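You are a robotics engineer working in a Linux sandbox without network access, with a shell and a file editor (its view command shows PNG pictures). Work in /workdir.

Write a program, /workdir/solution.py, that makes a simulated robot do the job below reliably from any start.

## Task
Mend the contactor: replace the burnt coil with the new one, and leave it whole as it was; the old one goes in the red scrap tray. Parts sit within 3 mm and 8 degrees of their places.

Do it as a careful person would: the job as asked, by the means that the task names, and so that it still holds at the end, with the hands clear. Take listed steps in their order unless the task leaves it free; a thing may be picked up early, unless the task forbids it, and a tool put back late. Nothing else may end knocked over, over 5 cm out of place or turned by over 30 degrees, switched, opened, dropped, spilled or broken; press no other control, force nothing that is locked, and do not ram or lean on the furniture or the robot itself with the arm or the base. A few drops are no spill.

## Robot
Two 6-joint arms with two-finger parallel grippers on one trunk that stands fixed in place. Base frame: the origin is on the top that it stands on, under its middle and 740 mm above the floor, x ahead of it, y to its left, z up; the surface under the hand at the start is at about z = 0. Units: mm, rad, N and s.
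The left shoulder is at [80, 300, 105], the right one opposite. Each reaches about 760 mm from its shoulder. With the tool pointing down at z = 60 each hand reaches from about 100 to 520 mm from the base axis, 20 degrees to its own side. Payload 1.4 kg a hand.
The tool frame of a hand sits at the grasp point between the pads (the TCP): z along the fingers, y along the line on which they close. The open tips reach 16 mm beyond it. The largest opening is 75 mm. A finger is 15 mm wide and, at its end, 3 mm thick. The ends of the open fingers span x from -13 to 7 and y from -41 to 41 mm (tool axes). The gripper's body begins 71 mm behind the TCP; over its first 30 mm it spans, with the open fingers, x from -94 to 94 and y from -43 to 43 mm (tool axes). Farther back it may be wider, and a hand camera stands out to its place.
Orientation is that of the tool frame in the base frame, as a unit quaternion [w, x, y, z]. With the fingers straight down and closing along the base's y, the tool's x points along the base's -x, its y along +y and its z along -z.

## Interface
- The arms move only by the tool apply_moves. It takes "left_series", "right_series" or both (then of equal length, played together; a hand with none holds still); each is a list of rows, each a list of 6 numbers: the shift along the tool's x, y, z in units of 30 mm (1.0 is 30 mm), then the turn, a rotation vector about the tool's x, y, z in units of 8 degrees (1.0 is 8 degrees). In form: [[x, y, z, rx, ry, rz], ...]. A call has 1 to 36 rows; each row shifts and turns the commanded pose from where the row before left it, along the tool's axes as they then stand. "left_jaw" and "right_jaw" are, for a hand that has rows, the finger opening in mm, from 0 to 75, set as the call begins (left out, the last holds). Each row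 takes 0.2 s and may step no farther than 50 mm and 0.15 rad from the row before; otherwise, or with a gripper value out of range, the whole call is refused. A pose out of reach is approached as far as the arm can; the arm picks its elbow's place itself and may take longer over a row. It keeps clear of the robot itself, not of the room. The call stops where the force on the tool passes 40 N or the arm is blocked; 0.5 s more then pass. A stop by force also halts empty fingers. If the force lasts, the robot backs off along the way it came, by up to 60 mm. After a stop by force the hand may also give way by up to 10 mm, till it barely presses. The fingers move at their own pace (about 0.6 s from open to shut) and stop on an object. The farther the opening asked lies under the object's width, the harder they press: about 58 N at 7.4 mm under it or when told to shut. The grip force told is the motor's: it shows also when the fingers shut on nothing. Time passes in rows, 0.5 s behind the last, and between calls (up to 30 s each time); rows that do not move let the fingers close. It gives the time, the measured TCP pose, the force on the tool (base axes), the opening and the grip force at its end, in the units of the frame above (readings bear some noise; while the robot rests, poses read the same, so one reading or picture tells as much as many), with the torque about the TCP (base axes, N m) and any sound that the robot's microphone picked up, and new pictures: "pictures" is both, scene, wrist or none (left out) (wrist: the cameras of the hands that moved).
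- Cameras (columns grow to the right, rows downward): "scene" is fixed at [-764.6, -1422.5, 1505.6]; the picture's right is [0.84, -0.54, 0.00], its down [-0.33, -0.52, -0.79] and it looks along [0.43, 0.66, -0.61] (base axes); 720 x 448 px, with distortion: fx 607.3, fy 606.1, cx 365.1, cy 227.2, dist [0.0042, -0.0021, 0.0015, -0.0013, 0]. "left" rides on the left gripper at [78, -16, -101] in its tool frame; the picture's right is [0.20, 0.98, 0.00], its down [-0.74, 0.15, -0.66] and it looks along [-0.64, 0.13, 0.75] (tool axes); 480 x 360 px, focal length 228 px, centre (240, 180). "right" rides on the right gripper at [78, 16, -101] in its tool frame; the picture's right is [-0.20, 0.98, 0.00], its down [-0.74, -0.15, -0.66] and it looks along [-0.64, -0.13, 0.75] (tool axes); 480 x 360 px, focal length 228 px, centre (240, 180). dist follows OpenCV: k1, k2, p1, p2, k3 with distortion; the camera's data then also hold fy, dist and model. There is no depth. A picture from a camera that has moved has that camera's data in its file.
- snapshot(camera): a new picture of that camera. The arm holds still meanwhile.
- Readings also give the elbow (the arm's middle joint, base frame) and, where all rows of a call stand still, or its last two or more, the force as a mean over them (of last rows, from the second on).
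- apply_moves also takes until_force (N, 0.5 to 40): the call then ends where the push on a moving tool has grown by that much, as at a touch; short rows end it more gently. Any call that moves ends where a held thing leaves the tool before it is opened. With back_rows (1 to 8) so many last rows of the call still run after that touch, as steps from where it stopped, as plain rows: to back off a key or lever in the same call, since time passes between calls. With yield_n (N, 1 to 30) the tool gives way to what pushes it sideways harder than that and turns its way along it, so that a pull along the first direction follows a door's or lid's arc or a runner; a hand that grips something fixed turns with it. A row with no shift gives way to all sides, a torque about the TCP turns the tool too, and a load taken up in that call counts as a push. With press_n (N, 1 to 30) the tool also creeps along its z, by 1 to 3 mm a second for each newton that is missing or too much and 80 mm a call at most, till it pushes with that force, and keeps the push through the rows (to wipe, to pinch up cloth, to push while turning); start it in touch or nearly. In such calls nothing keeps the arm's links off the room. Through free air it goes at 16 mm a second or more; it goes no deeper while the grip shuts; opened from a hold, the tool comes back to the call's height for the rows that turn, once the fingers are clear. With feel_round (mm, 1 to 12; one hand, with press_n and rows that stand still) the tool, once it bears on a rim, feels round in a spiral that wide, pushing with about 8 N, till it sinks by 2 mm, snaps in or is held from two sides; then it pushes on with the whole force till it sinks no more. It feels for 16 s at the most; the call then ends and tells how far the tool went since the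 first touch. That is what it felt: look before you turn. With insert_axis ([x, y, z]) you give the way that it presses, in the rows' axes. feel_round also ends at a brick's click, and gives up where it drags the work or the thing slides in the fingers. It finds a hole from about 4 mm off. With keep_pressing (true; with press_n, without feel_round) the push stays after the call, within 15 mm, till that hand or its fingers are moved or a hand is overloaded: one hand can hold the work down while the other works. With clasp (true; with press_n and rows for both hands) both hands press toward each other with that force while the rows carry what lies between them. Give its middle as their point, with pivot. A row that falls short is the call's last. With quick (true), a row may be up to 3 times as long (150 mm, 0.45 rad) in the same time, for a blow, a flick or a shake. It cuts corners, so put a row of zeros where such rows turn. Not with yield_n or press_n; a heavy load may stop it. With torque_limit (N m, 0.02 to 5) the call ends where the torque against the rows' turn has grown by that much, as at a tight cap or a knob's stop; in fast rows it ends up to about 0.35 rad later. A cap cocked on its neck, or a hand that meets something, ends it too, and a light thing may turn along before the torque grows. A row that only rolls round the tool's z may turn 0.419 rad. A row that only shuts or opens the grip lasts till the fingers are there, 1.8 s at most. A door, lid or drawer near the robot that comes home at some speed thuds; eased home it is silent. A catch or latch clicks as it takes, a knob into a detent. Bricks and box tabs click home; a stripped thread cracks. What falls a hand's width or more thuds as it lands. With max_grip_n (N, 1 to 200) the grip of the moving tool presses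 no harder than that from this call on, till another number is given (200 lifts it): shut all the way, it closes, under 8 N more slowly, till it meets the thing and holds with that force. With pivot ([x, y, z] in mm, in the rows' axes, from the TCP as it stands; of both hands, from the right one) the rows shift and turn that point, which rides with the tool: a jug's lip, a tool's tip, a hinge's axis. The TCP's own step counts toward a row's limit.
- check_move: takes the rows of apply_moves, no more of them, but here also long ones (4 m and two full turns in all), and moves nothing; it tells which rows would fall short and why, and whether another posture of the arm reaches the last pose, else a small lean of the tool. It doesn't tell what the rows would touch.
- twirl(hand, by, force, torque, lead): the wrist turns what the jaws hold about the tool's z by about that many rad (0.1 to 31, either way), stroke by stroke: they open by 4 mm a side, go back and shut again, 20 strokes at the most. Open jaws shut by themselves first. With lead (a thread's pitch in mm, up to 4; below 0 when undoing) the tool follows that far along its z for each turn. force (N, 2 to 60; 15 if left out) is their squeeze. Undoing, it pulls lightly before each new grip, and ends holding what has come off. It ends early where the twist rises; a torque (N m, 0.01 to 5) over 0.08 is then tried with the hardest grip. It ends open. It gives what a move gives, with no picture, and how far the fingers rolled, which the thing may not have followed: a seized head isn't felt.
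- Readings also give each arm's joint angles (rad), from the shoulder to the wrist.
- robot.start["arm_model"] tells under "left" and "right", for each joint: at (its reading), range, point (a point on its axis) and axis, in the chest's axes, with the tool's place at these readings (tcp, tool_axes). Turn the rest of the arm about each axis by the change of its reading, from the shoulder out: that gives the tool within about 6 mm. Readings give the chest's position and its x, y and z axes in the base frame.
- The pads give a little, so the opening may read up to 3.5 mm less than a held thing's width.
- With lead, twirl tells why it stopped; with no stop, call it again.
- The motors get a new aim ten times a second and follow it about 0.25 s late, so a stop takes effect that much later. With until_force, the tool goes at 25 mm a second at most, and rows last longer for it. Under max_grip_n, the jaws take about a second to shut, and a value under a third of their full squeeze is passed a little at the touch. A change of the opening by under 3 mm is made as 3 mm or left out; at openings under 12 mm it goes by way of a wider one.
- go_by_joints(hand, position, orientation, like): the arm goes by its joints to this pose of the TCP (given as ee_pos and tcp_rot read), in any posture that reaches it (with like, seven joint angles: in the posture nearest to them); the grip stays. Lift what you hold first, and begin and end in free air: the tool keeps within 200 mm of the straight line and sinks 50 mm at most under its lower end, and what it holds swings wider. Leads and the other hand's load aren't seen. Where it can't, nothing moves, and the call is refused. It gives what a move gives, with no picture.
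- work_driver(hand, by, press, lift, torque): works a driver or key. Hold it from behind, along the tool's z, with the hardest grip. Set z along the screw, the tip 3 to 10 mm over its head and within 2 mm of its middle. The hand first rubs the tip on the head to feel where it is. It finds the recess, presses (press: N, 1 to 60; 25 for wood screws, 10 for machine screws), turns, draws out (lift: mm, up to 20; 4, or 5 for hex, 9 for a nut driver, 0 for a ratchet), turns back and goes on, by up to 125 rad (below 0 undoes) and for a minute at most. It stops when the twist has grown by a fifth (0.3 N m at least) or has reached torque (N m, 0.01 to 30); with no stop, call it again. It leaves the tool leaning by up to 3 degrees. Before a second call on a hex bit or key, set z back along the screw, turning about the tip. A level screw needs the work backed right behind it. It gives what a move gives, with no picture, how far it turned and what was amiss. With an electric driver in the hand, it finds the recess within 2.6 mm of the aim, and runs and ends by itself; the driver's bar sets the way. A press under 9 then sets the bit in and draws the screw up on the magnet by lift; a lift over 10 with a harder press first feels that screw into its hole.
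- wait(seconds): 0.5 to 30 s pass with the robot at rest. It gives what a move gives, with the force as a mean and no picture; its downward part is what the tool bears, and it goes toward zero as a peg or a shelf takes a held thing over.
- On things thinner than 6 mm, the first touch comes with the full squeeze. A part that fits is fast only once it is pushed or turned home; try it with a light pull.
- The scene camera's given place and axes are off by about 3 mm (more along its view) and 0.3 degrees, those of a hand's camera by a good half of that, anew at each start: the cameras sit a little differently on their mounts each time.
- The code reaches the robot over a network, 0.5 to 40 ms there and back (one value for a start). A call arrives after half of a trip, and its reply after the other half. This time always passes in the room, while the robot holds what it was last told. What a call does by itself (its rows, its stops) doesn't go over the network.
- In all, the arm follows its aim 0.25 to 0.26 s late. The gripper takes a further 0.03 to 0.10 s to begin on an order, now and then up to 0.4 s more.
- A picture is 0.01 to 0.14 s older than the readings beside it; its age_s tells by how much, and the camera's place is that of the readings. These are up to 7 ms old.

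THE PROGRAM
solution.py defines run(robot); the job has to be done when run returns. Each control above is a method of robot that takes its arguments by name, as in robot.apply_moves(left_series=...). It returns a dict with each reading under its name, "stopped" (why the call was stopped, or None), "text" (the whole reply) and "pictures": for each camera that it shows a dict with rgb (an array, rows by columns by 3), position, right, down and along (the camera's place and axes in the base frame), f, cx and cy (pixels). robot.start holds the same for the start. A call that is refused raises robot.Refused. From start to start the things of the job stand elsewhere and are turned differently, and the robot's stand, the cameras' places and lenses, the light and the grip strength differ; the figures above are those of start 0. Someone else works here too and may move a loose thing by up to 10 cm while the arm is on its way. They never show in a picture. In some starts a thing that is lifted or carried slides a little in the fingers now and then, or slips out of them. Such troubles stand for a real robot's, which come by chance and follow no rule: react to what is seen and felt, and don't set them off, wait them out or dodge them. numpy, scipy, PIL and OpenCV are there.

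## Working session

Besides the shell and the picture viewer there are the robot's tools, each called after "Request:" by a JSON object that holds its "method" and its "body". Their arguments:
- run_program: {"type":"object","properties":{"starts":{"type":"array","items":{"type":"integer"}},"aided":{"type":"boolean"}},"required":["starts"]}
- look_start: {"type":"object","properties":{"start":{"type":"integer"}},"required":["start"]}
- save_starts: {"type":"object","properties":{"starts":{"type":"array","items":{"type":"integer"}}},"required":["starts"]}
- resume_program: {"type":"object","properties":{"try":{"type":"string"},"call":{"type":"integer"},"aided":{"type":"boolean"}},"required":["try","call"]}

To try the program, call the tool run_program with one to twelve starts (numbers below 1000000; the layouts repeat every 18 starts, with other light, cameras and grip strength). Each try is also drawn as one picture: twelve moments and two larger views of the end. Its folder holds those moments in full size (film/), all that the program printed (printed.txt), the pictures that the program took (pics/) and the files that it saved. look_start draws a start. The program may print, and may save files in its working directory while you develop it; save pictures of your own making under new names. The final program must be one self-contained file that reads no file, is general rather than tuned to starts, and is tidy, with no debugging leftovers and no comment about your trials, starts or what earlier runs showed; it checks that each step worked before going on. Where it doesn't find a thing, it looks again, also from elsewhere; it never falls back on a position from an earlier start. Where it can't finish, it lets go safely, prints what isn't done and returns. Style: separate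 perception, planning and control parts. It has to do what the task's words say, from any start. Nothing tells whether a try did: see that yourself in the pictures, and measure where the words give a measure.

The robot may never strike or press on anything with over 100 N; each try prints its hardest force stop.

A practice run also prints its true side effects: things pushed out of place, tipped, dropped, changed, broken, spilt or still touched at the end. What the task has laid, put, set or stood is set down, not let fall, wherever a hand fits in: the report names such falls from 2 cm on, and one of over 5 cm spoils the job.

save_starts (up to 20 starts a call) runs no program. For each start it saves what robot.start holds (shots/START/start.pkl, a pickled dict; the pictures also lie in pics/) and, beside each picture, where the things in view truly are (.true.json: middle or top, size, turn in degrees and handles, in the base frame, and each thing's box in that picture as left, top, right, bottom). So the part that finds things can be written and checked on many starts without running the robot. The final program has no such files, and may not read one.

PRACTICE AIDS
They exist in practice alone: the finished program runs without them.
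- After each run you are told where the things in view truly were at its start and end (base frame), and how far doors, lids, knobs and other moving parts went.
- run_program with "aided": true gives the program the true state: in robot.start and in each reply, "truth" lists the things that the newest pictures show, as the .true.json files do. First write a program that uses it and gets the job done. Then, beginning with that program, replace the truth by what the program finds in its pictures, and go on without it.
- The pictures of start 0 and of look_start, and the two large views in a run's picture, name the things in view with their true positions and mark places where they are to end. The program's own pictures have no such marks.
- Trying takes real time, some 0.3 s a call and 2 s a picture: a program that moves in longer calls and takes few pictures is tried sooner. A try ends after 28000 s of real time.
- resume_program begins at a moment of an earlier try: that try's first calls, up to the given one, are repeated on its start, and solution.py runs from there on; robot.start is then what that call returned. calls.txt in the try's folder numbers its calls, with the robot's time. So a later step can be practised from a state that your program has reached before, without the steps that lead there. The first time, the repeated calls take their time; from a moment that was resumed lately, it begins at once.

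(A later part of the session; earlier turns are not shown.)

```bash
cd /workdir/src; sed -n 1,480p 5_job.py
```

```text
# =============================================================================
# The job
# =============================================================================

class Job:
    """Takes the contactor apart and puts it together again, checking each step.

    What comes next is always worked out from where things are, so it can go on after a trouble."""

    MOST_STEPS, MOST_TROUBLES = 150, 16

    def __init__(self, robot):
        self.robot, self.world = robot, World()
        self.hands = {side: Hand(robot, side, self.world.calibration) for side in HANDS}
        self.eyes = Eyes(robot, self.world, self.hands)
        self.planner = Planner(self.world, self.hands)
        self.handled = None     # the loose part that fingers are round, and may have pushed
        self.stuck = False      # whether the hands have stayed where a trouble stopped them
        self.unchecked = False  # whether a trouble may have shifted something in the contactor
        self.put_off = set()    # lost things that can wait till the contactor is whole

    # ---- getting about

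    def travel(self, hand, goal):
        if np.abs(goal - hand.joints).max() > .04:
            if not hand.follow(self.planner.route(hand, goal), 16 if hand.load else 28):
                raise Trouble(f'the {hand.side} hand met something')

    def carry(self, hand, frame):
        """Bring the held part to a pose."""
        goal, room = hand.arm.solve(frame @ inv(hand.load_pose))
        if room < 0:
            raise Trouble(f'the {hand.side} arm does not reach there')
        self.travel(hand, goal)

    def park(self, but=None):
        for hand in self.hands.values():
            if hand is not but:
                self.travel(hand, self.planner.rest(hand))

    def feasible(self, hand, *tools):
        """Whether the robot can take a hand through some tool poses, its other arm parked."""
        self.park(but=hand)
        goals, room = hand.arm.solve(np.array(tools))
        try:
            legs = [self.planner.route(hand, goal, start)[4::4] if np.abs(goal - start).max() > .5
                    else [goal] for start, goal in zip([hand.joints, *goals], goals)]
        except Trouble:
            return False
        return room.min() > 0 and hand.can_follow(np.vstack(legs))

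    # ---- finding things

    def survey(self):
        """Find the leaflet, the contactor, the tray and the new coil."""
        eyes, world, pictures = self.eyes, self.world, self.robot.start['pictures']
        world.lost = {name: upright(200) for name in ('scrap tray', 'new coil')}

        def views():
            return [eyes.view(name, picture) for name, picture in pictures.items()]

        eyes.find_leaflet(views())
        for inward in (.9, .3, 1.3):
            for hand in self.hands.values():
                self.travel(hand, self.planner.lookout(hand, inward))
            pictures = {name: eyes.picture(name) for name in pictures}
            if 'leaflet' not in world.loose:
                eyes.find_leaflet(views())
            if (world.contactor_found or eyes.find_contactor(views())) and 'leaflet' in world.loose:
                break
        if not world.contactor_found:
            raise Trouble('the contactor is nowhere to be seen', 6)
        corrected = views()
        eyes.find_leaflet(corrected)
        for name in list(world.lost):
            eyes.find_standing(name, corrected, world.calibration.contactor[:3, 3], 420, least=1.5)

    def look_round(self, point, skip):
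        """Views of a point: that of the scene camera, and those of a hand from two places."""
        views = []
        for hand, joints in self.planner.viewpoints(point)[skip:skip + 6]:
            if len(views) < 2 and self.feasible(hand, hand.arm.tool(joints)):
                self.travel(hand, joints)
                views.append(self.eyes.view(hand.side))
        return [self.eyes.view('scene'), *views[::-1]]

    def hunt(self, name):
        """Look for a lost thing: round where it was last, then all over the bench."""
        last = self.world.lost[name][:3, 3]
        points = [np.array([x, y, 0]) for x, y in product((90, 330), (-380, -130, 130, 380))]
        points.sort(key=lambda point: np.linalg.norm(point - last))
        for point, skip in [(last, 0), (last, 2), *((point, 0) for point in points)]:
            views = self.look_round(point, skip)
            self.eyes.find_moved(views, point, 230)
            find = self.eyes.find_fallen if name in self.world.tumbled else self.eyes.find_standing
            if find(name, views, point, 220):
                return
        self.put_off |= {name} & {'burnt coil'}
        raise Trouble(f'the {name} is nowhere to be seen', 6)

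    def look_at(self, hand, name, view=None):
        """See where a thing is now. Tells by how much that is off where it was taken to be."""
        before, view = self.world.pose(name), view or self.eyes.view(hand.side)
        if name in self.world.seated and not view.anchored:
            raise Trouble('the contactor does not show where it should')
        if not (self.eyes.sits if name in self.world.seated else self.eyes.find_again)(name, view):
            self.world.lose(name, before)
            raise Trouble(f'the {name} does not show where it should')
        if name == 'cover' and self.world.seated == MENDED and self.eyes.stem_is_missing(view):
            self.world.lose('contact carrier', self.world.seat('contact carrier'))
            raise Trouble('the contact carrier does not show in the cover')
        twist = twist_between(before, self.world.pose(name), before[:3, 3])
        return np.linalg.norm(twist * (60, 60, 60, 1, 1, 1))

    # ---- taking a part

    def choose(self, name, place):
        """The best plan for a part that the robot can follow, and its first tool pose."""
        frame, source = self.world.pose(name), self.world.place_of(name)
        for _ in range(12):
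            plans = self.planner.transfers(name, place)
            if not plans:
                break
            _, hand, grip, target, goal = plans[0]
            there, back = (self.planner.dip(name, at, grip, where)
                           for at, where in ((frame, source), (target, goal)))
            if self.feasible(hand, *there, *back):
                return plans[0], there[0]
            if np.abs(hand.joints - self.planner.rest(hand)).max() < .2:
                self.planner.refuse(hand, back[1] if self.feasible(hand, *there) else there[1])
            self.park()
        if name in self.world.loose:
            self.world.lose(name, frame)
        raise Trouble(f'no hand can take the {name} to the {place}', 3)

    def approach(self, name, place):
        """Bring the best hand, open, over a part, wherever that is by then. Gives the plan."""
        for _ in range(5):
            plan, start = self.choose(name, place)
            hand, astray = plan.hand, self.world.astray(name)
            if abs(hand.opening - jaw_gap(plan.grip.width)) > 3:
                hand.set_jaw(jaw_gap(plan.grip.width))
            self.travel(hand, hand.arm.solve(start)[0])
            shift = self.look_at(hand, name)
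            if shift < (9 if astray else 20) and self.world.astray(name) == astray:
                grip = self.world.pose(name) @ plan.grip.pose
                if self.feasible(hand, grip):
                    return plan
                self.planner.refuse(hand, grip)
        raise Trouble(f'the {name} does not stay in one place')

    def take(self, name, place):
        """Pick a part up, ready for its way to a place. Gives the plan."""
        plan = self.approach(name, place)
        hand, source = plan.hand, self.world.place_of(name)

        def tool(back=0):
            return backed(self.world.pose(name) @ plan.grip.pose, back)

        clear = open_height(name, self.world.pose(name), tool())
        hand.go(tool(min(clear, hand.pose[2, 3] - tool()[2, 3])), 3)
        self.handled = name if name in self.world.loose else None
        for back in (clear - 18, 0) if self.world.astray(name) else (0,):
            if not hand.feel_down(tool(back)):
                raise Trouble(f'the fingers met something on their way round the {name}')
            view = self.eyes.view(hand.side)
            if self.handled and not self.eyes.refine(name, view):
                raise Trouble(f'the {name} does not show between the fingers')
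            hand.go(tool(back), 1.6)
        frame, start = self.world.pose(name), tool()
        lift = self.planner.lift(name, frame, source)
        hand.grasp(name, frame, plan.grip)
        if name == 'cover' and source == 'contactor':
            hand.unsnap()
        self.handled = None
        self.world.forget(name)
        self.eyes.witnesses.pop(name, None)
        hand.rise(start, lift, 200 if source == 'bench' else 25)
        self.eyes.measure_held(hand, self.eyes.view(hand.side))
        hand.rise(hand.pose, self.planner.escape(hand))
        return plan

    # ---- putting a part down

    def put_down(self, hand, target, place):
        """Set the held part down on the bench or in the tray, and see that it stands there."""
        name, lift = hand.load, self.planner.lift(hand.load, target, place)
        self.carry(hand, raised(target, lift))
        view = self.eyes.view(hand.side)
        seen = self.eyes.measure_held(hand, view)
        if place == 'bench':
            self.check_spot(view, name, target)
        else:
            target = self.check_tray(hand, view) @ target
        tool = target @ inv(hand.load_pose)
        hand.go(raised(tool, min(lift, max(20, hand.pose[2, 3] - tool[2, 3]))), 4)
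        rests = hand.set_down(raised(tool, 3))
        if not rests or hand.pose[2, 3] > tool[2, 3] + (10 if seen else 28):
            self.world.shunned.append(target[:3, 3])
            raise Trouble(f'the {name} did not come to rest on the {place}')
        self.world.put(name, SHAPES[name].settled(hand.release(), SHAPES[name].levels(target)[0]))
        self.handled = name
        hand.rise(hand.pose, max(lift, open_height(name, target, hand.pose)))
        self.look_at(hand, name)
        self.handled = None

    def check_spot(self, view, name, target):
        """See that nothing has been moved to where a part is to be set down."""
        if len(self.world.shunned) < 4 and not self.eyes.bare(view, name, target):
            self.world.shunned.append(target[:3, 3])
            self.eyes.find_moved([view, self.eyes.view('scene')], target[:3, 3], 300)
            raise Trouble(f'the place for the {name} is not free')

    def check_tray(self, hand, view):
        """See that the tray is about where it was. Gives the shift to where it shows now."""
        before = self.world.pose('scrap tray')
        self.look_at(hand, 'scrap tray', view)
        now = self.world.pose('scrap tray')
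        if not in_place(before, now, 25):
            raise Trouble('the scrap tray has been moved')
        return upright(*(now - before)[:3, 3])

    def line_up(self, hand, aim, height, tolerance):
        """Bring the held part over a pose in its seat's frame, by what the camera shows of both."""
        for _ in range(7):
            view = self.eyes.view(hand.side)
            if not self.eyes.measure_held(hand, view):
                raise Trouble(f'the {hand.load} does not show in the fingers')
            if not view.anchored and tolerance < 2:
                raise Trouble(f'the seat of the {hand.load} does not show')
            level = np.clip(self.offset(hand)[2], height - 1.5, height + 3)
            goal = raised(self.world.seat(hand.load) @ aim, level) @ inv(hand.load_pose)
            if hand.miss(goal) < tolerance:
                return
            if hand.miss(goal) < 4:
                hand.nudge(goal)
            else:
                hand.go(goal, 3)
            tolerance *= 1.1

    def offset(self, hand):
        """Where the held part is in its seat's frame."""
        return (inv(self.world.seat(hand.load)) @ hand.held_pose)[:3, 3]

    def sink(self, hand, aim, height):
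        """Lower the held part to a height over its seat, or into it. Tells whether it got there."""
        tool = raised(self.world.seat(hand.load) @ aim, max(height, 2)) @ inv(hand.load_pose)
        if not height:
            hand.set_down(tool)
        elif hand.feel_down(tool):
            return True
        self.eyes.measure_held(hand, self.eyes.view(hand.side))
        if self.offset(hand)[2] > height + 3.8:
            return False
        return bool(height) or hand.load != 'cover' or hand.snap()

    def peek(self, hand, height):
        """Look at the contactor from beside it, before the held part comes to hide it."""
        near = np.copysign(80, self.offset(hand)[1])
        for side in (near, -near):
            frame = self.world.seat(hand.load) @ upright(0, side, height)
            if self.feasible(hand, frame @ inv(hand.load_pose)):
                self.carry(hand, frame)
                self.eyes.measure_held(hand, self.eyes.view(hand.side))
                return

    def fit_in(self, hand, target):
        """Seat the held part in the contactor, and see that it sits there.

        Where it hangs on a rim, it is lifted and tried again a little to one side. If that does
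        not help, the part under it is suspected."""
        name, gates, misses = hand.load, PARTS[hand.load].gates, []
        turn = upright(yaw=np.pi * ((inv(self.world.seat(name)) @ target)[0, 0] < 0))
        if name == 'cover':
            self.peek(hand, gates[0] + 3)
        self.carry(hand, raised(self.world.seat(name) @ turn, gates[0] + 3))
        hand.heard = ''
        for gate, below in zip(gates, (*gates[1:], 0)):
            while True:
                aim = upright(*likeliest_seat(misses)) @ turn
                self.line_up(hand, aim, gate, 2.5 if gate == gates[0] else .9)
                if self.sink(hand, aim, below):
                    break
                misses.append(self.offset(hand))
                if len(misses) == 14:
                    self.world.tumbled.update(self.world.seated[-1:])
                    raise Trouble(f'the {name} does not go into its seat', 2)
                hand.relax()
                hand.go(raised(hand.pose, max(3, gate + 1 - misses[-1][2])), 2.5, 8)
        frame = hand.release()
        self.world.seated += (name,)
        self.world.tumbled.discard(name)
        hand.rise(hand.pose, open_height(name, frame, hand.pose))
        self.look_at(hand, name)

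    def bring(self, name, place):
        plan = self.take(name, place)
        if plan.place == 'contactor':
            self.fit_in(plan.hand, plan.target)
        else:
            self.put_down(plan.hand, plan.target, plan.place)

    # ---- after a trouble

    def back_off(self, hand):
        """Take stock of what a hand holds, and draw it up out of whatever it is in."""
        if hand.slipped:
            self.world.lose(hand.load, hand.held_pose)
            hand.load = None
        hand.relax()
        if hand.load:
            self.world.forget(hand.load)
            hand.rise(hand.pose, self.planner.escape(hand), 25)
        else:
            if hand.squeeze > 5:
                hand.set_jaw(jaw_gap(hand.opening))
            hand.rise(hand.pose, 160 - hand.pose[2, 3])

    def unload(self, hand):
        """Put down what a hand holds, to take it afresh from there."""
        self.eyes.measure_held(hand, self.eyes.view(hand.side))
        for plan in self.planner.unloadings(hand):
            tool = plan.target @ plan.grip.pose
            lift = self.planner.lift(hand.load, plan.target, plan.place)
            if self.feasible(hand, raised(tool, lift), tool):
                return self.put_down(hand, plan.target, plan.place)
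        raise Trouble(f'there is no place for the {hand.load}')

    def recover(self):
        if self.handled in self.world.loose:
            self.world.lose(self.handled, self.world.loose[self.handled])
        self.handled = None
        for hand in self.hands.values():
            self.back_off(hand)
        self.stuck = False

    # ---- the whole

    def steps_left(self):
        """The parts that still have to be brought somewhere, in order, each with its place."""
        seated, doubtful = self.world.seated, self.world.tumbled
        sound = [part == due and part not in doubtful for part, due in zip(seated, MENDED)]
        right = [*sound, False].index(False)
        steps = [(name, 'bench') for name in seated[right:][::-1] if name != 'burnt coil']
        scrap = [('burnt coil', 'scrap tray')] * (not self.world.in_tray('burnt coil'))
        fill = [(name, 'contactor') for name in MENDED[right:]]
        return steps + (fill + scrap if 'burnt coil' in self.world.lost else scrap + fill)

    def advance(self):
        """Do what comes next. Tells whether anything was left to do."""
        world = self.world
        laden = [hand for hand in self.hands.values() if hand.load]
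        missed = [name for name in world.lost if name not in self.put_off or world.seated == MENDED]
        strays = [name for name in world.loose if world.astray(name)
                  and not (name == 'burnt coil' and world.in_tray(name))]
        if self.stuck:
            self.recover()
        elif not world.contactor_found:
            self.survey()
        elif laden:
            self.unload(laden[0])
        elif missed:
            self.hunt(missed[0])
        elif strays:
            top = max(strays, key=lambda name: SHAPES[name].levels(world.pose(name))[0])
            self.bring(top, 'scrap tray' if top == 'burnt coil' else 'bench')
        elif self.unchecked and 'new coil' in world.seated:
            self.approach(world.seated[-1], 'bench')
            self.unchecked = False
        elif self.steps_left():
            self.unchecked = False
            self.bring(*self.steps_left()[0])
        else:
            self.park()
            return False
        return True

    def work(self):
        """Work till the job is done, or troubles keep it from getting further. Tells which."""
        troubles, fewest = 0, np.inf
        for _ in range(self.MOST_STEPS):
            if len(self.steps_left()) < fewest:
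                troubles, fewest = 0, len(self.steps_left())
            if troubles >= self.MOST_TROUBLES:
                break
            self.planner.whim = np.clip(troubles - 1, 0, 4)
            try:
                if not self.advance():
                    return True
            except Exception as trouble:   # whatever stops a step, the hands must not stay in it
                print(f'{type(trouble).__name__}: {trouble}.')
                troubles += getattr(trouble, 'weight', 4)
                self.stuck = self.unchecked = True
        return False

    def let_go(self):
        """Leave off: set down what is held, at worst right where it is, and take the hands away."""
        with suppress(Trouble):
            self.recover()
        for hand in self.hands.values():
            with suppress(Trouble):
                if hand.load:
                    self.unload(hand)
            with suppress(Trouble):
                if hand.load:
                    hand.set_down(raised(hand.pose, -SHAPES[hand.load].levels(hand.held_pose)[0]))
                    hand.release()
            with suppress(Trouble):
                self.back_off(hand)
                self.travel(hand, self.planner.rest(hand))


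def run(robot):
    job = Job(robot)
    if job.work():
        print('Done: the contactor is whole with its new coil, the burnt one is in the scrap tray.')
    else:
        job.let_go()
        print('Not done:', '; '.join(f'{name} to the {place}' for name, place in job.steps_left()))
```

```bash
cd /workdir/dev; sed -n 755,850p ../runs/033_start113/log.txt | cut -c1-200; ls ../runs/033_start113/st ../runs/033_start113/film; cat shim.py
```

```text
[271 t 509.7]      > grasp cover
[272 t 511.3]        move right 4r d=[ 0. -0.  0.] {'right_jaw': 48.0} -> [214.9 143.3  57.5] F[0.9 1.4 0.2] w57.8 g52.0   
[272 t 511.3]      > rise 30 200
[272 t 511.3]        > go 6 14
[273 t 513.0]          move right 6r d=[-12.96   2.08 -30.07]  -> [213.1 140.2  82.1] F[-0.4 -0.6 -2.5] w57.8 g51.4   
[274 t 514.5]          move right 5r d=[-5.2   0.27 -0.64]  -> [214.  142.7  84.7] F[-0.9 -1.2 -2.7] w57.8 g51.8   
[275 t 514.5]      snapshot right
[275 t 514.5]      view right anchored=False q=0.00 n=0 innov [0. 0. 0.] [0. 0. 0.] None C=[ 304.6  -150.27    0.  ] yaw 0.5 tilt 0.0
[275 t 514.5]      held cover True q 0.53 n 518 change [ 0.56  0.77 -0.09] [-0.54  0.01  0.95] rel [-88.35 301.54  33.82] [ 1.76  0.13 59.66] ERR [ 1.4 -0.5  6.8] yaw -0.3
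[275 t 514.5]      > rise -2.4094892303152378
[275 t 514.5]    > fit_in right
[275 t 514.5]      > peek 101 right
[275 t 514.5]        > feasible right
[275 t 514.5]          > park
[275 t 514.5]            > travel left
[276 t 514.5]        > carry right
[276 t 514.5]          > travel right
[277 t 519.4]            move right 22r d=[  14.45 -234.59 -101.22]  -> [297.9 -41.3 144.1] F[-0.6 -0.1 -0.2] w48.1 g0.1  STOP stopped in row 17 (right hand): the held thing left the tool; the command
[277 t 519.4]            TROUBLE Trouble('the cover slipped out of the fingers')
[277 t 519.4]  > recover
[277 t 519.4]    > back_off left
[278 t 520.7]      move left 4r d=[ 0.69  0.06 -0.12]  -> [208.3 398.2 179.5] F[ 0.6  1.2 -0.4] w75.1 g0.0   
[278 t 520.7]      > rise -20.619623818643646
[278 t 520.7]    > back_off right
[279 t 522.1]      move right 4r d=[-2.62  1.87 -2.93]  -> [297.8 -40.1 145.9] F[-0.9 -1.  -1.2] w48.1 g0.0   
[279 t 522.1]      > rise 13.304178057284645
[279 t 522.1]        > go 6 14
[279 t 522.1]  > hunt cover
[279 t 522.1]    > look_round 0
[279 t 522.1]      > feasible right
[279 t 522.1]        > park
[279 t 522.1]          > travel left
[280 t 522.1]      > travel right
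[281 t 524.8]        move right 8r d=[ 19.8   -8.8  -12.72]  -> [275.9 -49.5 156.3] F[-1.9 -1.7 -1.1] w48.1 g0.1   
[282 t 524.8]      snapshot right
[282 t 524.8]      view right anchored=True q=0.49 n=338 innov [ 0.28 -0.22  0.32] [ 1.7  -0.95 -0.64] True mah 1/53 q0=0.49 C=[ 304.56 -150.28    0.  ] yaw 0.5 tilt 0.0
[282 t 524.8]      > feasible right
[282 t 524.8]        > park
[282 t 524.8]          > travel left
[283 t 524.8]      > travel right
[284 t 529.9]        move right 18r d=[-19.41 -34.62   3.62]  -> [311.  -62.6 154.5] F[-1.  -1.3 -0.3] w48.1 g0.1   
[285 t 529.9]      snapshot right
[285 t 529.9]      view right anchored=True q=0.57 n=167 innov [ 0.02  0.11 -0.06] [-0.26  0.73  0.46] True mah 0/65 q0=0.57 C=[ 304.57 -150.27    0.  ] yaw 0.5 tilt 0.0
[286 t 529.9]      snapshot scene
[286 t 529.9]      view scene anchored=True q=0.52 n=179 innov [-0.08  0.01 -0.11] [ 0.32 -0.46 -0.45] True mah 0/53 q0=0.53 C=[ 304.57 -150.28    0.  ] yaw 0.5 tilt 0.0
[286 t 529.9]    locate cover fallen r260 merit 6.1 score 3.85 q 0.63 n 562 [268.18 -32.94  36.41] yaw 59.9 tilt 87.9 up [-0.07  1.    0.04] ERR [-0.4  1.4  3.1] yaw -30.6 10.5s
[286 t 529.9]    locate carton fallen r69 merit 4.7 score 2.40 q 0.40 n 538 [301.21 -57.74  14.63] yaw 60.2 tilt 15.5 up [-0.05 -0.26  0.96]  4.2s
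[286 t 529.9]  > bring cover bench
[286 t 529.9]    > take cover bench
[286 t 529.9]      > approach cover bench
[286 t 529.9]        > choose cover bench
[286 t 529.9]          transfers ['cover', 'bench'] 0 plans 3.3s
[286 t 529.9]          TROUBLE Trouble('no hand can take the cover to the bench')
[286 t 529.9]  > recover
[286 t 529.9]    > back_off left
[287 t 551.5]      move left 4r d=[ 0.21  0.14 -0.02]  -> [208.4 398.2 179.5] F[0.4 0.5 0.3] w75.1 g0.0   
[287 t 551.5]      > rise -20.620490513910937
[287 t 551.5]    > back_off right
[288 t 552.8]      move right 4r d=[ 2.3  -0.63 -3.36]  -> [311.3 -62.9 154.9] F[ 0.  -1.1 -0.8] w48.1 g0.0   
[288 t 552.8]      > rise 4.569335923040171
[288 t 552.8]        > go 6 14
[288 t 552.8]  > hunt cover
[288 t 552.8]    > look_round 0
[288 t 552.8]      > feasible right
[288 t 552.8]        > park
[288 t 552.8]          > travel left
[289 t 552.8]      > travel right
[290 t 555.5]        move right 9r d=[-6.53 27.33  3.46]  -> [286.9 -54.1 152.4] F[1.4 1.3 0.9] w48.1 g0.0   
[291 t 555.5]      snapshot right
[291 t 555.5]      view right anchored=True q=0.47 n=159 innov [ 0.17  0.13 -0.05] [ 0.42 -1.14  1.87] True mah 1/45 q0=0.50 C=[ 304.62 -150.26    0.  ] yaw 0.5 tilt 0.0
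[291 t 555.5]      > feasible left
[291 t 555.5]        > park
[291 t 555.5]          > travel right
[292 t 561.0]            move right 22r d=[ 368.42 -107.91 -112.82]  -> [ 207.4 -400.6  186.7] F[ 0.9 -0.2  0.9] w48.1 g0.1   
[293 t 561.0]      > travel left
[294 t 565.9]        move left 21r d=[-282.89 -352.14  102.58]  -> [261.6  -5.6 153.1] F[-1.3  3.1 -1.8] w75.1 g0.1   
[295 t 565.9]      snapshot left
[295 t 565.9]      view left anchored=False q=0.14 n=279 innov [0. 0. 0.] [0. 0. 0.] None C=[ 304.62 -150.26    0.  ] yaw 0.5 tilt 0.0
[296 t 565.9]      snapshot scene
[296 t 565.9]      view scene anchored=True q=0.57 n=134 innov [-0.06 -0.   -0.15] [ 0.39 -0.26 -0.29] True mah 0/64 q0=0.58 C=[ 304.64 -150.29    0.  ] yaw 0.5 tilt 0.0
[296 t 565.9]    locate cover fallen r260 merit 6.3 score 2.73 q 0.67 n 478 [268.45 -34.43  35.79] yaw 60.4 tilt 88.1 up [-0.08  1.    0.03] ERR [-0.1  0.2  2.2] yaw -30.1 10.1s
[296 t 565.9]    locate carton fallen r69 merit 4.7 score 1.66 q 0.55 n 412 [298.31 -48.26   3.57] yaw 61.4 tilt 7.0 up [-0.12  0.04  0.99]  4.2s
[296 t 565.9]  > bring cover bench
[296 t 565.9]    > take cover bench
[296 t 565.9]      > approach cover bench
[296 t 565.9]        > choose cover bench
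[296 t 565.9]          transfers ['cover', 'bench'] 0 plans 0.1s
[296 t 565.9]          TROUBLE Trouble('no hand can take the cover to the bench')
[296 t 565.9]  > recover
[296 t 565.9]    > back_off left
[297 t 583.9]      move left 4r d=[ 0.63  0.48 -2.  ]  -> [261.9  -5.9 153.5] F[-1.1 -0.2 -1. ] w75.1 g0.1   
[297 t 583.9]      > rise 5.790740234615157
[297 t 583.9]        > go 6 14
[297 t 583.9]    > back_off right
[298 t 585.2]      move right 4r d=[-2.76 -2.49 -0.8 ]  -> [ 207.3 -400.7  186.6] F[ 0.1  0.1 -0.8] w48.1 g0.1   
[298 t 585.2]      > rise -26.479616529532507
../runs/033_start113/film:
00_0s.png
01_50s.png
02_77s.png
03_119s.png
04_152s.png
05_214s.png
06_272s.png
07_376s.png
08_471s.png
09_598s.png
10_633s.png
11_699s.png

../runs/033_start113/st:
0.pkl
1.pkl
10.pkl
100.pkl
101.pkl
102.pkl
103.pkl
104.pkl
105.pkl
106.pkl
107.pkl
108.pkl
109.pkl
11.pkl
110.pkl
111.pkl
112.pkl
113.pkl
114.pkl
115.pkl
116.pkl
117.pkl
118.pkl
119.pkl
12.pkl
120.pkl
121.pkl
122.pkl
123.pkl
124.pkl
125.pkl
126.pkl
127.pkl
128.pkl
129.pkl
13.pkl
130.pkl
131.pkl
132.pkl
133.pkl
134.pkl
135.pkl
136.pkl
137.pkl
138.pkl
139.pkl
14.pkl
140.pkl
141.pkl
142.pkl
143.pkl
144.pkl
145.pkl
146.pkl
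147.pkl
148.pkl
149.pkl
15.pkl
150.pkl
151.pkl
152.pkl
153.pkl
154.pkl
155.pkl
156.pkl
157.pkl
158.pkl
159.pkl
16.pkl
160.pkl
161.pkl
162.pkl
163.pkl
164.pkl
165.pkl
166.pkl
167.pkl
168.pkl
169.pkl
17.pkl
170.pkl
171.pkl
172.pkl
173.pkl
174.pkl
175.pkl
176.pkl
177.pkl
178.pkl
179.pkl
18.pkl
180.pkl
181.pkl
182.pkl
183.pkl
184.pkl
185.pkl
186.pkl
187.pkl
188.pkl
189.pkl
19.pkl
190.pkl
191.pkl
192.pkl
193.pkl
194.pkl
195.pkl
196.pkl
197.pkl
198.pkl
199.pkl
2.pkl
20.pkl
200.pkl
201.pkl
202.pkl
203.pkl
204.pkl
205.pkl
206.pkl
207.pkl
208.pkl
209.pkl
21.pkl
210.pkl
211.pkl
212.pkl
213.pkl
214.pkl
215.pkl
216.pkl
217.pkl
218.pkl
219.pkl
22.pkl
220.pkl
221.pkl
222.pkl
223.pkl
224.pkl
225.pkl
226.pkl
227.pkl
228.pkl
229.pkl
23.pkl
230.pkl
231.pkl
232.pkl
233.pkl
234.pkl
235.pkl
236.pkl
237.pkl
238.pkl
239.pkl
24.pkl
240.pkl
241.pkl
242.pkl
243.pkl
244.pkl
245.pkl
246.pkl
247.pkl
248.pkl
249.pkl
25.pkl
250.pkl
251.pkl
252.pkl
253.pkl
254.pkl
255.pkl
256.pkl
257.pkl
258.pkl
259.pkl
26.pkl
260.pkl
261.pkl
262.pkl
263.pkl
264.pkl
265.pkl
266.pkl
267.pkl
268.pkl
269.pkl
27.pkl
270.pkl
271.pkl
272.pkl
273.pkl
274.pkl
275.pkl
276.pkl
277.pkl
278.pkl
279.pkl
28.pkl
280.pkl
281.pkl
282.pkl
283.pkl
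284.pkl
285.pkl
286.pkl
287.pkl
288.pkl
289.pkl
29.pkl
290.pkl
291.pkl
292.pkl
293.pkl
294.pkl
295.pkl
296.pkl
297.pkl
298.pkl
299.pkl
3.pkl
30.pkl
300.pkl
301.pkl
302.pkl
303.pkl
304.pkl
305.pkl
306.pkl
307.pkl
308.pkl
309.pkl
31.pkl
310.pkl
311.pkl
312.pkl
313.pkl
314.pkl
315.pkl
316.pkl
317.pkl
318.pkl
319.pkl
32.pkl
320.pkl
321.pkl
322.pkl
323.pkl
324.pkl
325.pkl
326.pkl
327.pkl
328.pkl
329.pkl
33.pkl
330.pkl
331.pkl
332.pkl
333.pkl
34.pkl
35.pkl
36.pkl
37.pkl
38.pkl
39.pkl
4.pkl
40.pkl
41.pkl
42.pkl
43.pkl
44.pkl
45.pkl
46.pkl
47.pkl
48.pkl
49.pkl
5.pkl
50.pkl
51.pkl
52.pkl
53.pkl
54.pkl
55.pkl
56.pkl
57.pkl
58.pkl
59.pkl
6.pkl
60.pkl
61.pkl
62.pkl
63.pkl
64.pkl
65.pkl
66.pkl
67.pkl
68.pkl
69.pkl
7.pkl
70.pkl
71.pkl
72.pkl
73.pkl
74.pkl
75.pkl
76.pkl
77.pkl
78.pkl
79.pkl
8.pkl
80.pkl
81.pkl
82.pkl
83.pkl
84.pkl
85.pkl
86.pkl
87.pkl
88.pkl
89.pkl
9.pkl
90.pkl
91.pkl
92.pkl
93.pkl
94.pkl
95.pkl
96.pkl
97.pkl
98.pkl
99.pkl
"""development wrapper: logs calls, estimates against the truth, and overlays"""
import sys,time,pickle,traceback,os,functools
sys.path.insert(0,'/workdir/dev')
import numpy as np, cv2
import core as c, show
np.set_printoptions(precision=2,suppress=True,linewidth=200)
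NAMES={'cover':'contactor cover','armature':'steel armature','scrap tray':'red scrap tray','leaflet':'contactor leaflet'}
class S: C=None; log=None; n=0; t=0; truth={}; pic=0; job=None; depth=0; draw=True
def log(*a):
    print(f'[{S.n:3d} t{S.t:6.1f}]','  '*S.depth,*a,file=S.log,flush=True)
def save_state():
    j=S.job
    if j is None: return
    os.makedirs('st',exist_ok=True)
    pickle.dump((j.world,{k:{a:b for a,b in vars(h).items() if a!='robot'} for k,h in j.hands.items()}),open(f'st/{S.n}.pkl','wb'))
def load_job(robot,run,n):
    S.log=open('log.txt','w'); install(); S.n=n; robot=Robot(robot)
    world,hands=pickle.load(open(f'/workdir/runs/{run}/st/{n}.pkl','rb'))
    j=c.Job.__new__(c.Job); j.robot,j.world,j.hands=robot,world,{}
    for k,d in hands.items():
        h=c.Hand.__new__(c.Hand); h.gripped_at=d['load_pose']; vars(h).update(d); h.robot=robot; j.hands[k]=h
    j.eyes=c.Eyes(robot,world,j.hands); j.planner=c.Planner(world,j.hands); S.job=j
    j.handled,j.stuck,j.unchecked,j.put_off=None,False,False,set()
    for k,val in vars(c.World()).items():
        if not hasattr(world,k): setattr(world,k,val)
    return j
class Robot:
    def __init__(s,r):
        s.r=r; s.start=r.start; s.Refused=r.Refused; s.note(r.start)
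    def note(s,rep):
        if 'time' in rep: S.t=rep['time']
        for t in rep.get('truth') or []:
            if 'centre' in t: S.truth[t['name']]=(S.n,t)
            if 'centre' in t and S.C is None and t['name']=='contactor cover' and abs(t['centre'][2]-70)<1: S.C=c.upright(*t['centre'][:2],0,np.radians(t['yaw']+90))
    def __getattr__(s,name):
        f=getattr(s.r,name)
        def g(**k):
            save_state(); S.n+=1
            try: rep=f(**k)
            except s.r.Refused as e:
                log('REFUSED',name,e); raise
            s.note(rep)
            if name=='apply_moves':
                h='left' if 'left_series' in k else 'right'; rows=np.array(k[h+'_series'])
                opts={a:b for a,b in k.items() if 'series' not in a}
                log(f'move {h} {len(rows)}r d={rows[:,:3].sum(0)*30} {opts or ""} -> {np.array(rep[h+"_ee_pos"])} F{np.array(rep[h+"_force"])} w{rep[h+"_grip_width"]} g{rep[h+"_finger_force"]}',
                    ('HEARD '+str(rep['heard'])) if rep.get('heard') else '', ('STOP '+str(rep['stopped'])) if rep['stopped'] else '', 'REACH' if 'out of reach' in rep['text'] else '')
            elif name=='check_move':
                if 'short' in rep['text']: log('check',rep['text'][:300])
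            elif name=='snapshot':
                cam=k['camera']; S.pic=S.n
                log('snapshot',cam)
            else: log(name,k,rep.get('text','')[:200])
            return rep
        return g
def err(name,T):
    t=S.truth.get(NAMES.get(name,name))
    if not t or t[0]<S.pic: return ''
    t=t[1]; true=np.array(t['centre']); yaw=t['yaw']
    if S.C is not None and S.job is not None and S.job.world.contactor_found:
        T=c.inv(S.job.world.calibration.contactor)@T; true=c.apply(c.inv(S.C),true); yaw-=np.degrees(c.heading(S.C))
    ctr=c.apply(T,c.SHAPES[name].centre)
    dy=(np.degrees(c.heading(T))-yaw-90+45)%90-45
    return f'ERR {(ctr-true).round(1)} yaw {dy:.1f}'
def desc(T):
    return f'{T[:3,3]} yaw {np.degrees(c.heading(T)):.1f} tilt {np.degrees(np.arccos(min(1,abs(T[2,2])))):.1f}'
def overlay(tag,view,items):
    if not S.draw: return
    os.makedirs('ov',exist_ok=True)
    cv2.imwrite(f'ov/{S.n:03d}_{tag.replace(" ","_")}.jpg',show.draw(view,items,2),[cv2.IMWRITE_JPEG_QUALITY,88])
def hook(cls,name,after=None,before=False):
    f=getattr(cls,name)
    @functools.wraps(f)
    def g(self,*a,**k):
        if before:
            log('>',name,*[x for x in a if isinstance(x,(str,int,float))],*[x.side for x in a if isinstance(x,c.Hand)]); S.depth+=1
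        try: r=f(self,*a,**k)
        except c.Trouble as e:
            if before and not getattr(e,'logged',0): log('TROUBLE',repr(e)); e.logged=1
            raise
        except Exception as e:
            if not getattr(e,'logged',0): log('CRASH',traceback.format_exc()); e.logged=1
            raise
        finally:
            if before: S.depth-=1
        if after: after(self,r,*a,**k)
        return r
    setattr(cls,name,g)
def install():
    exec(open('/workdir/dev/hooks.py').read(),globals())
def run(robot):
    S.log=open('log.txt','w'); install(); t0=time.process_time()
    try: c.run(Robot(robot))
    except Exception:
        tb=traceback.format_exc(); log(tb); print(tb.strip().split('\n')[-1])
    print(f'calls {S.n} time {S.t:.0f} cpu {time.process_time()-t0:.0f}')
```

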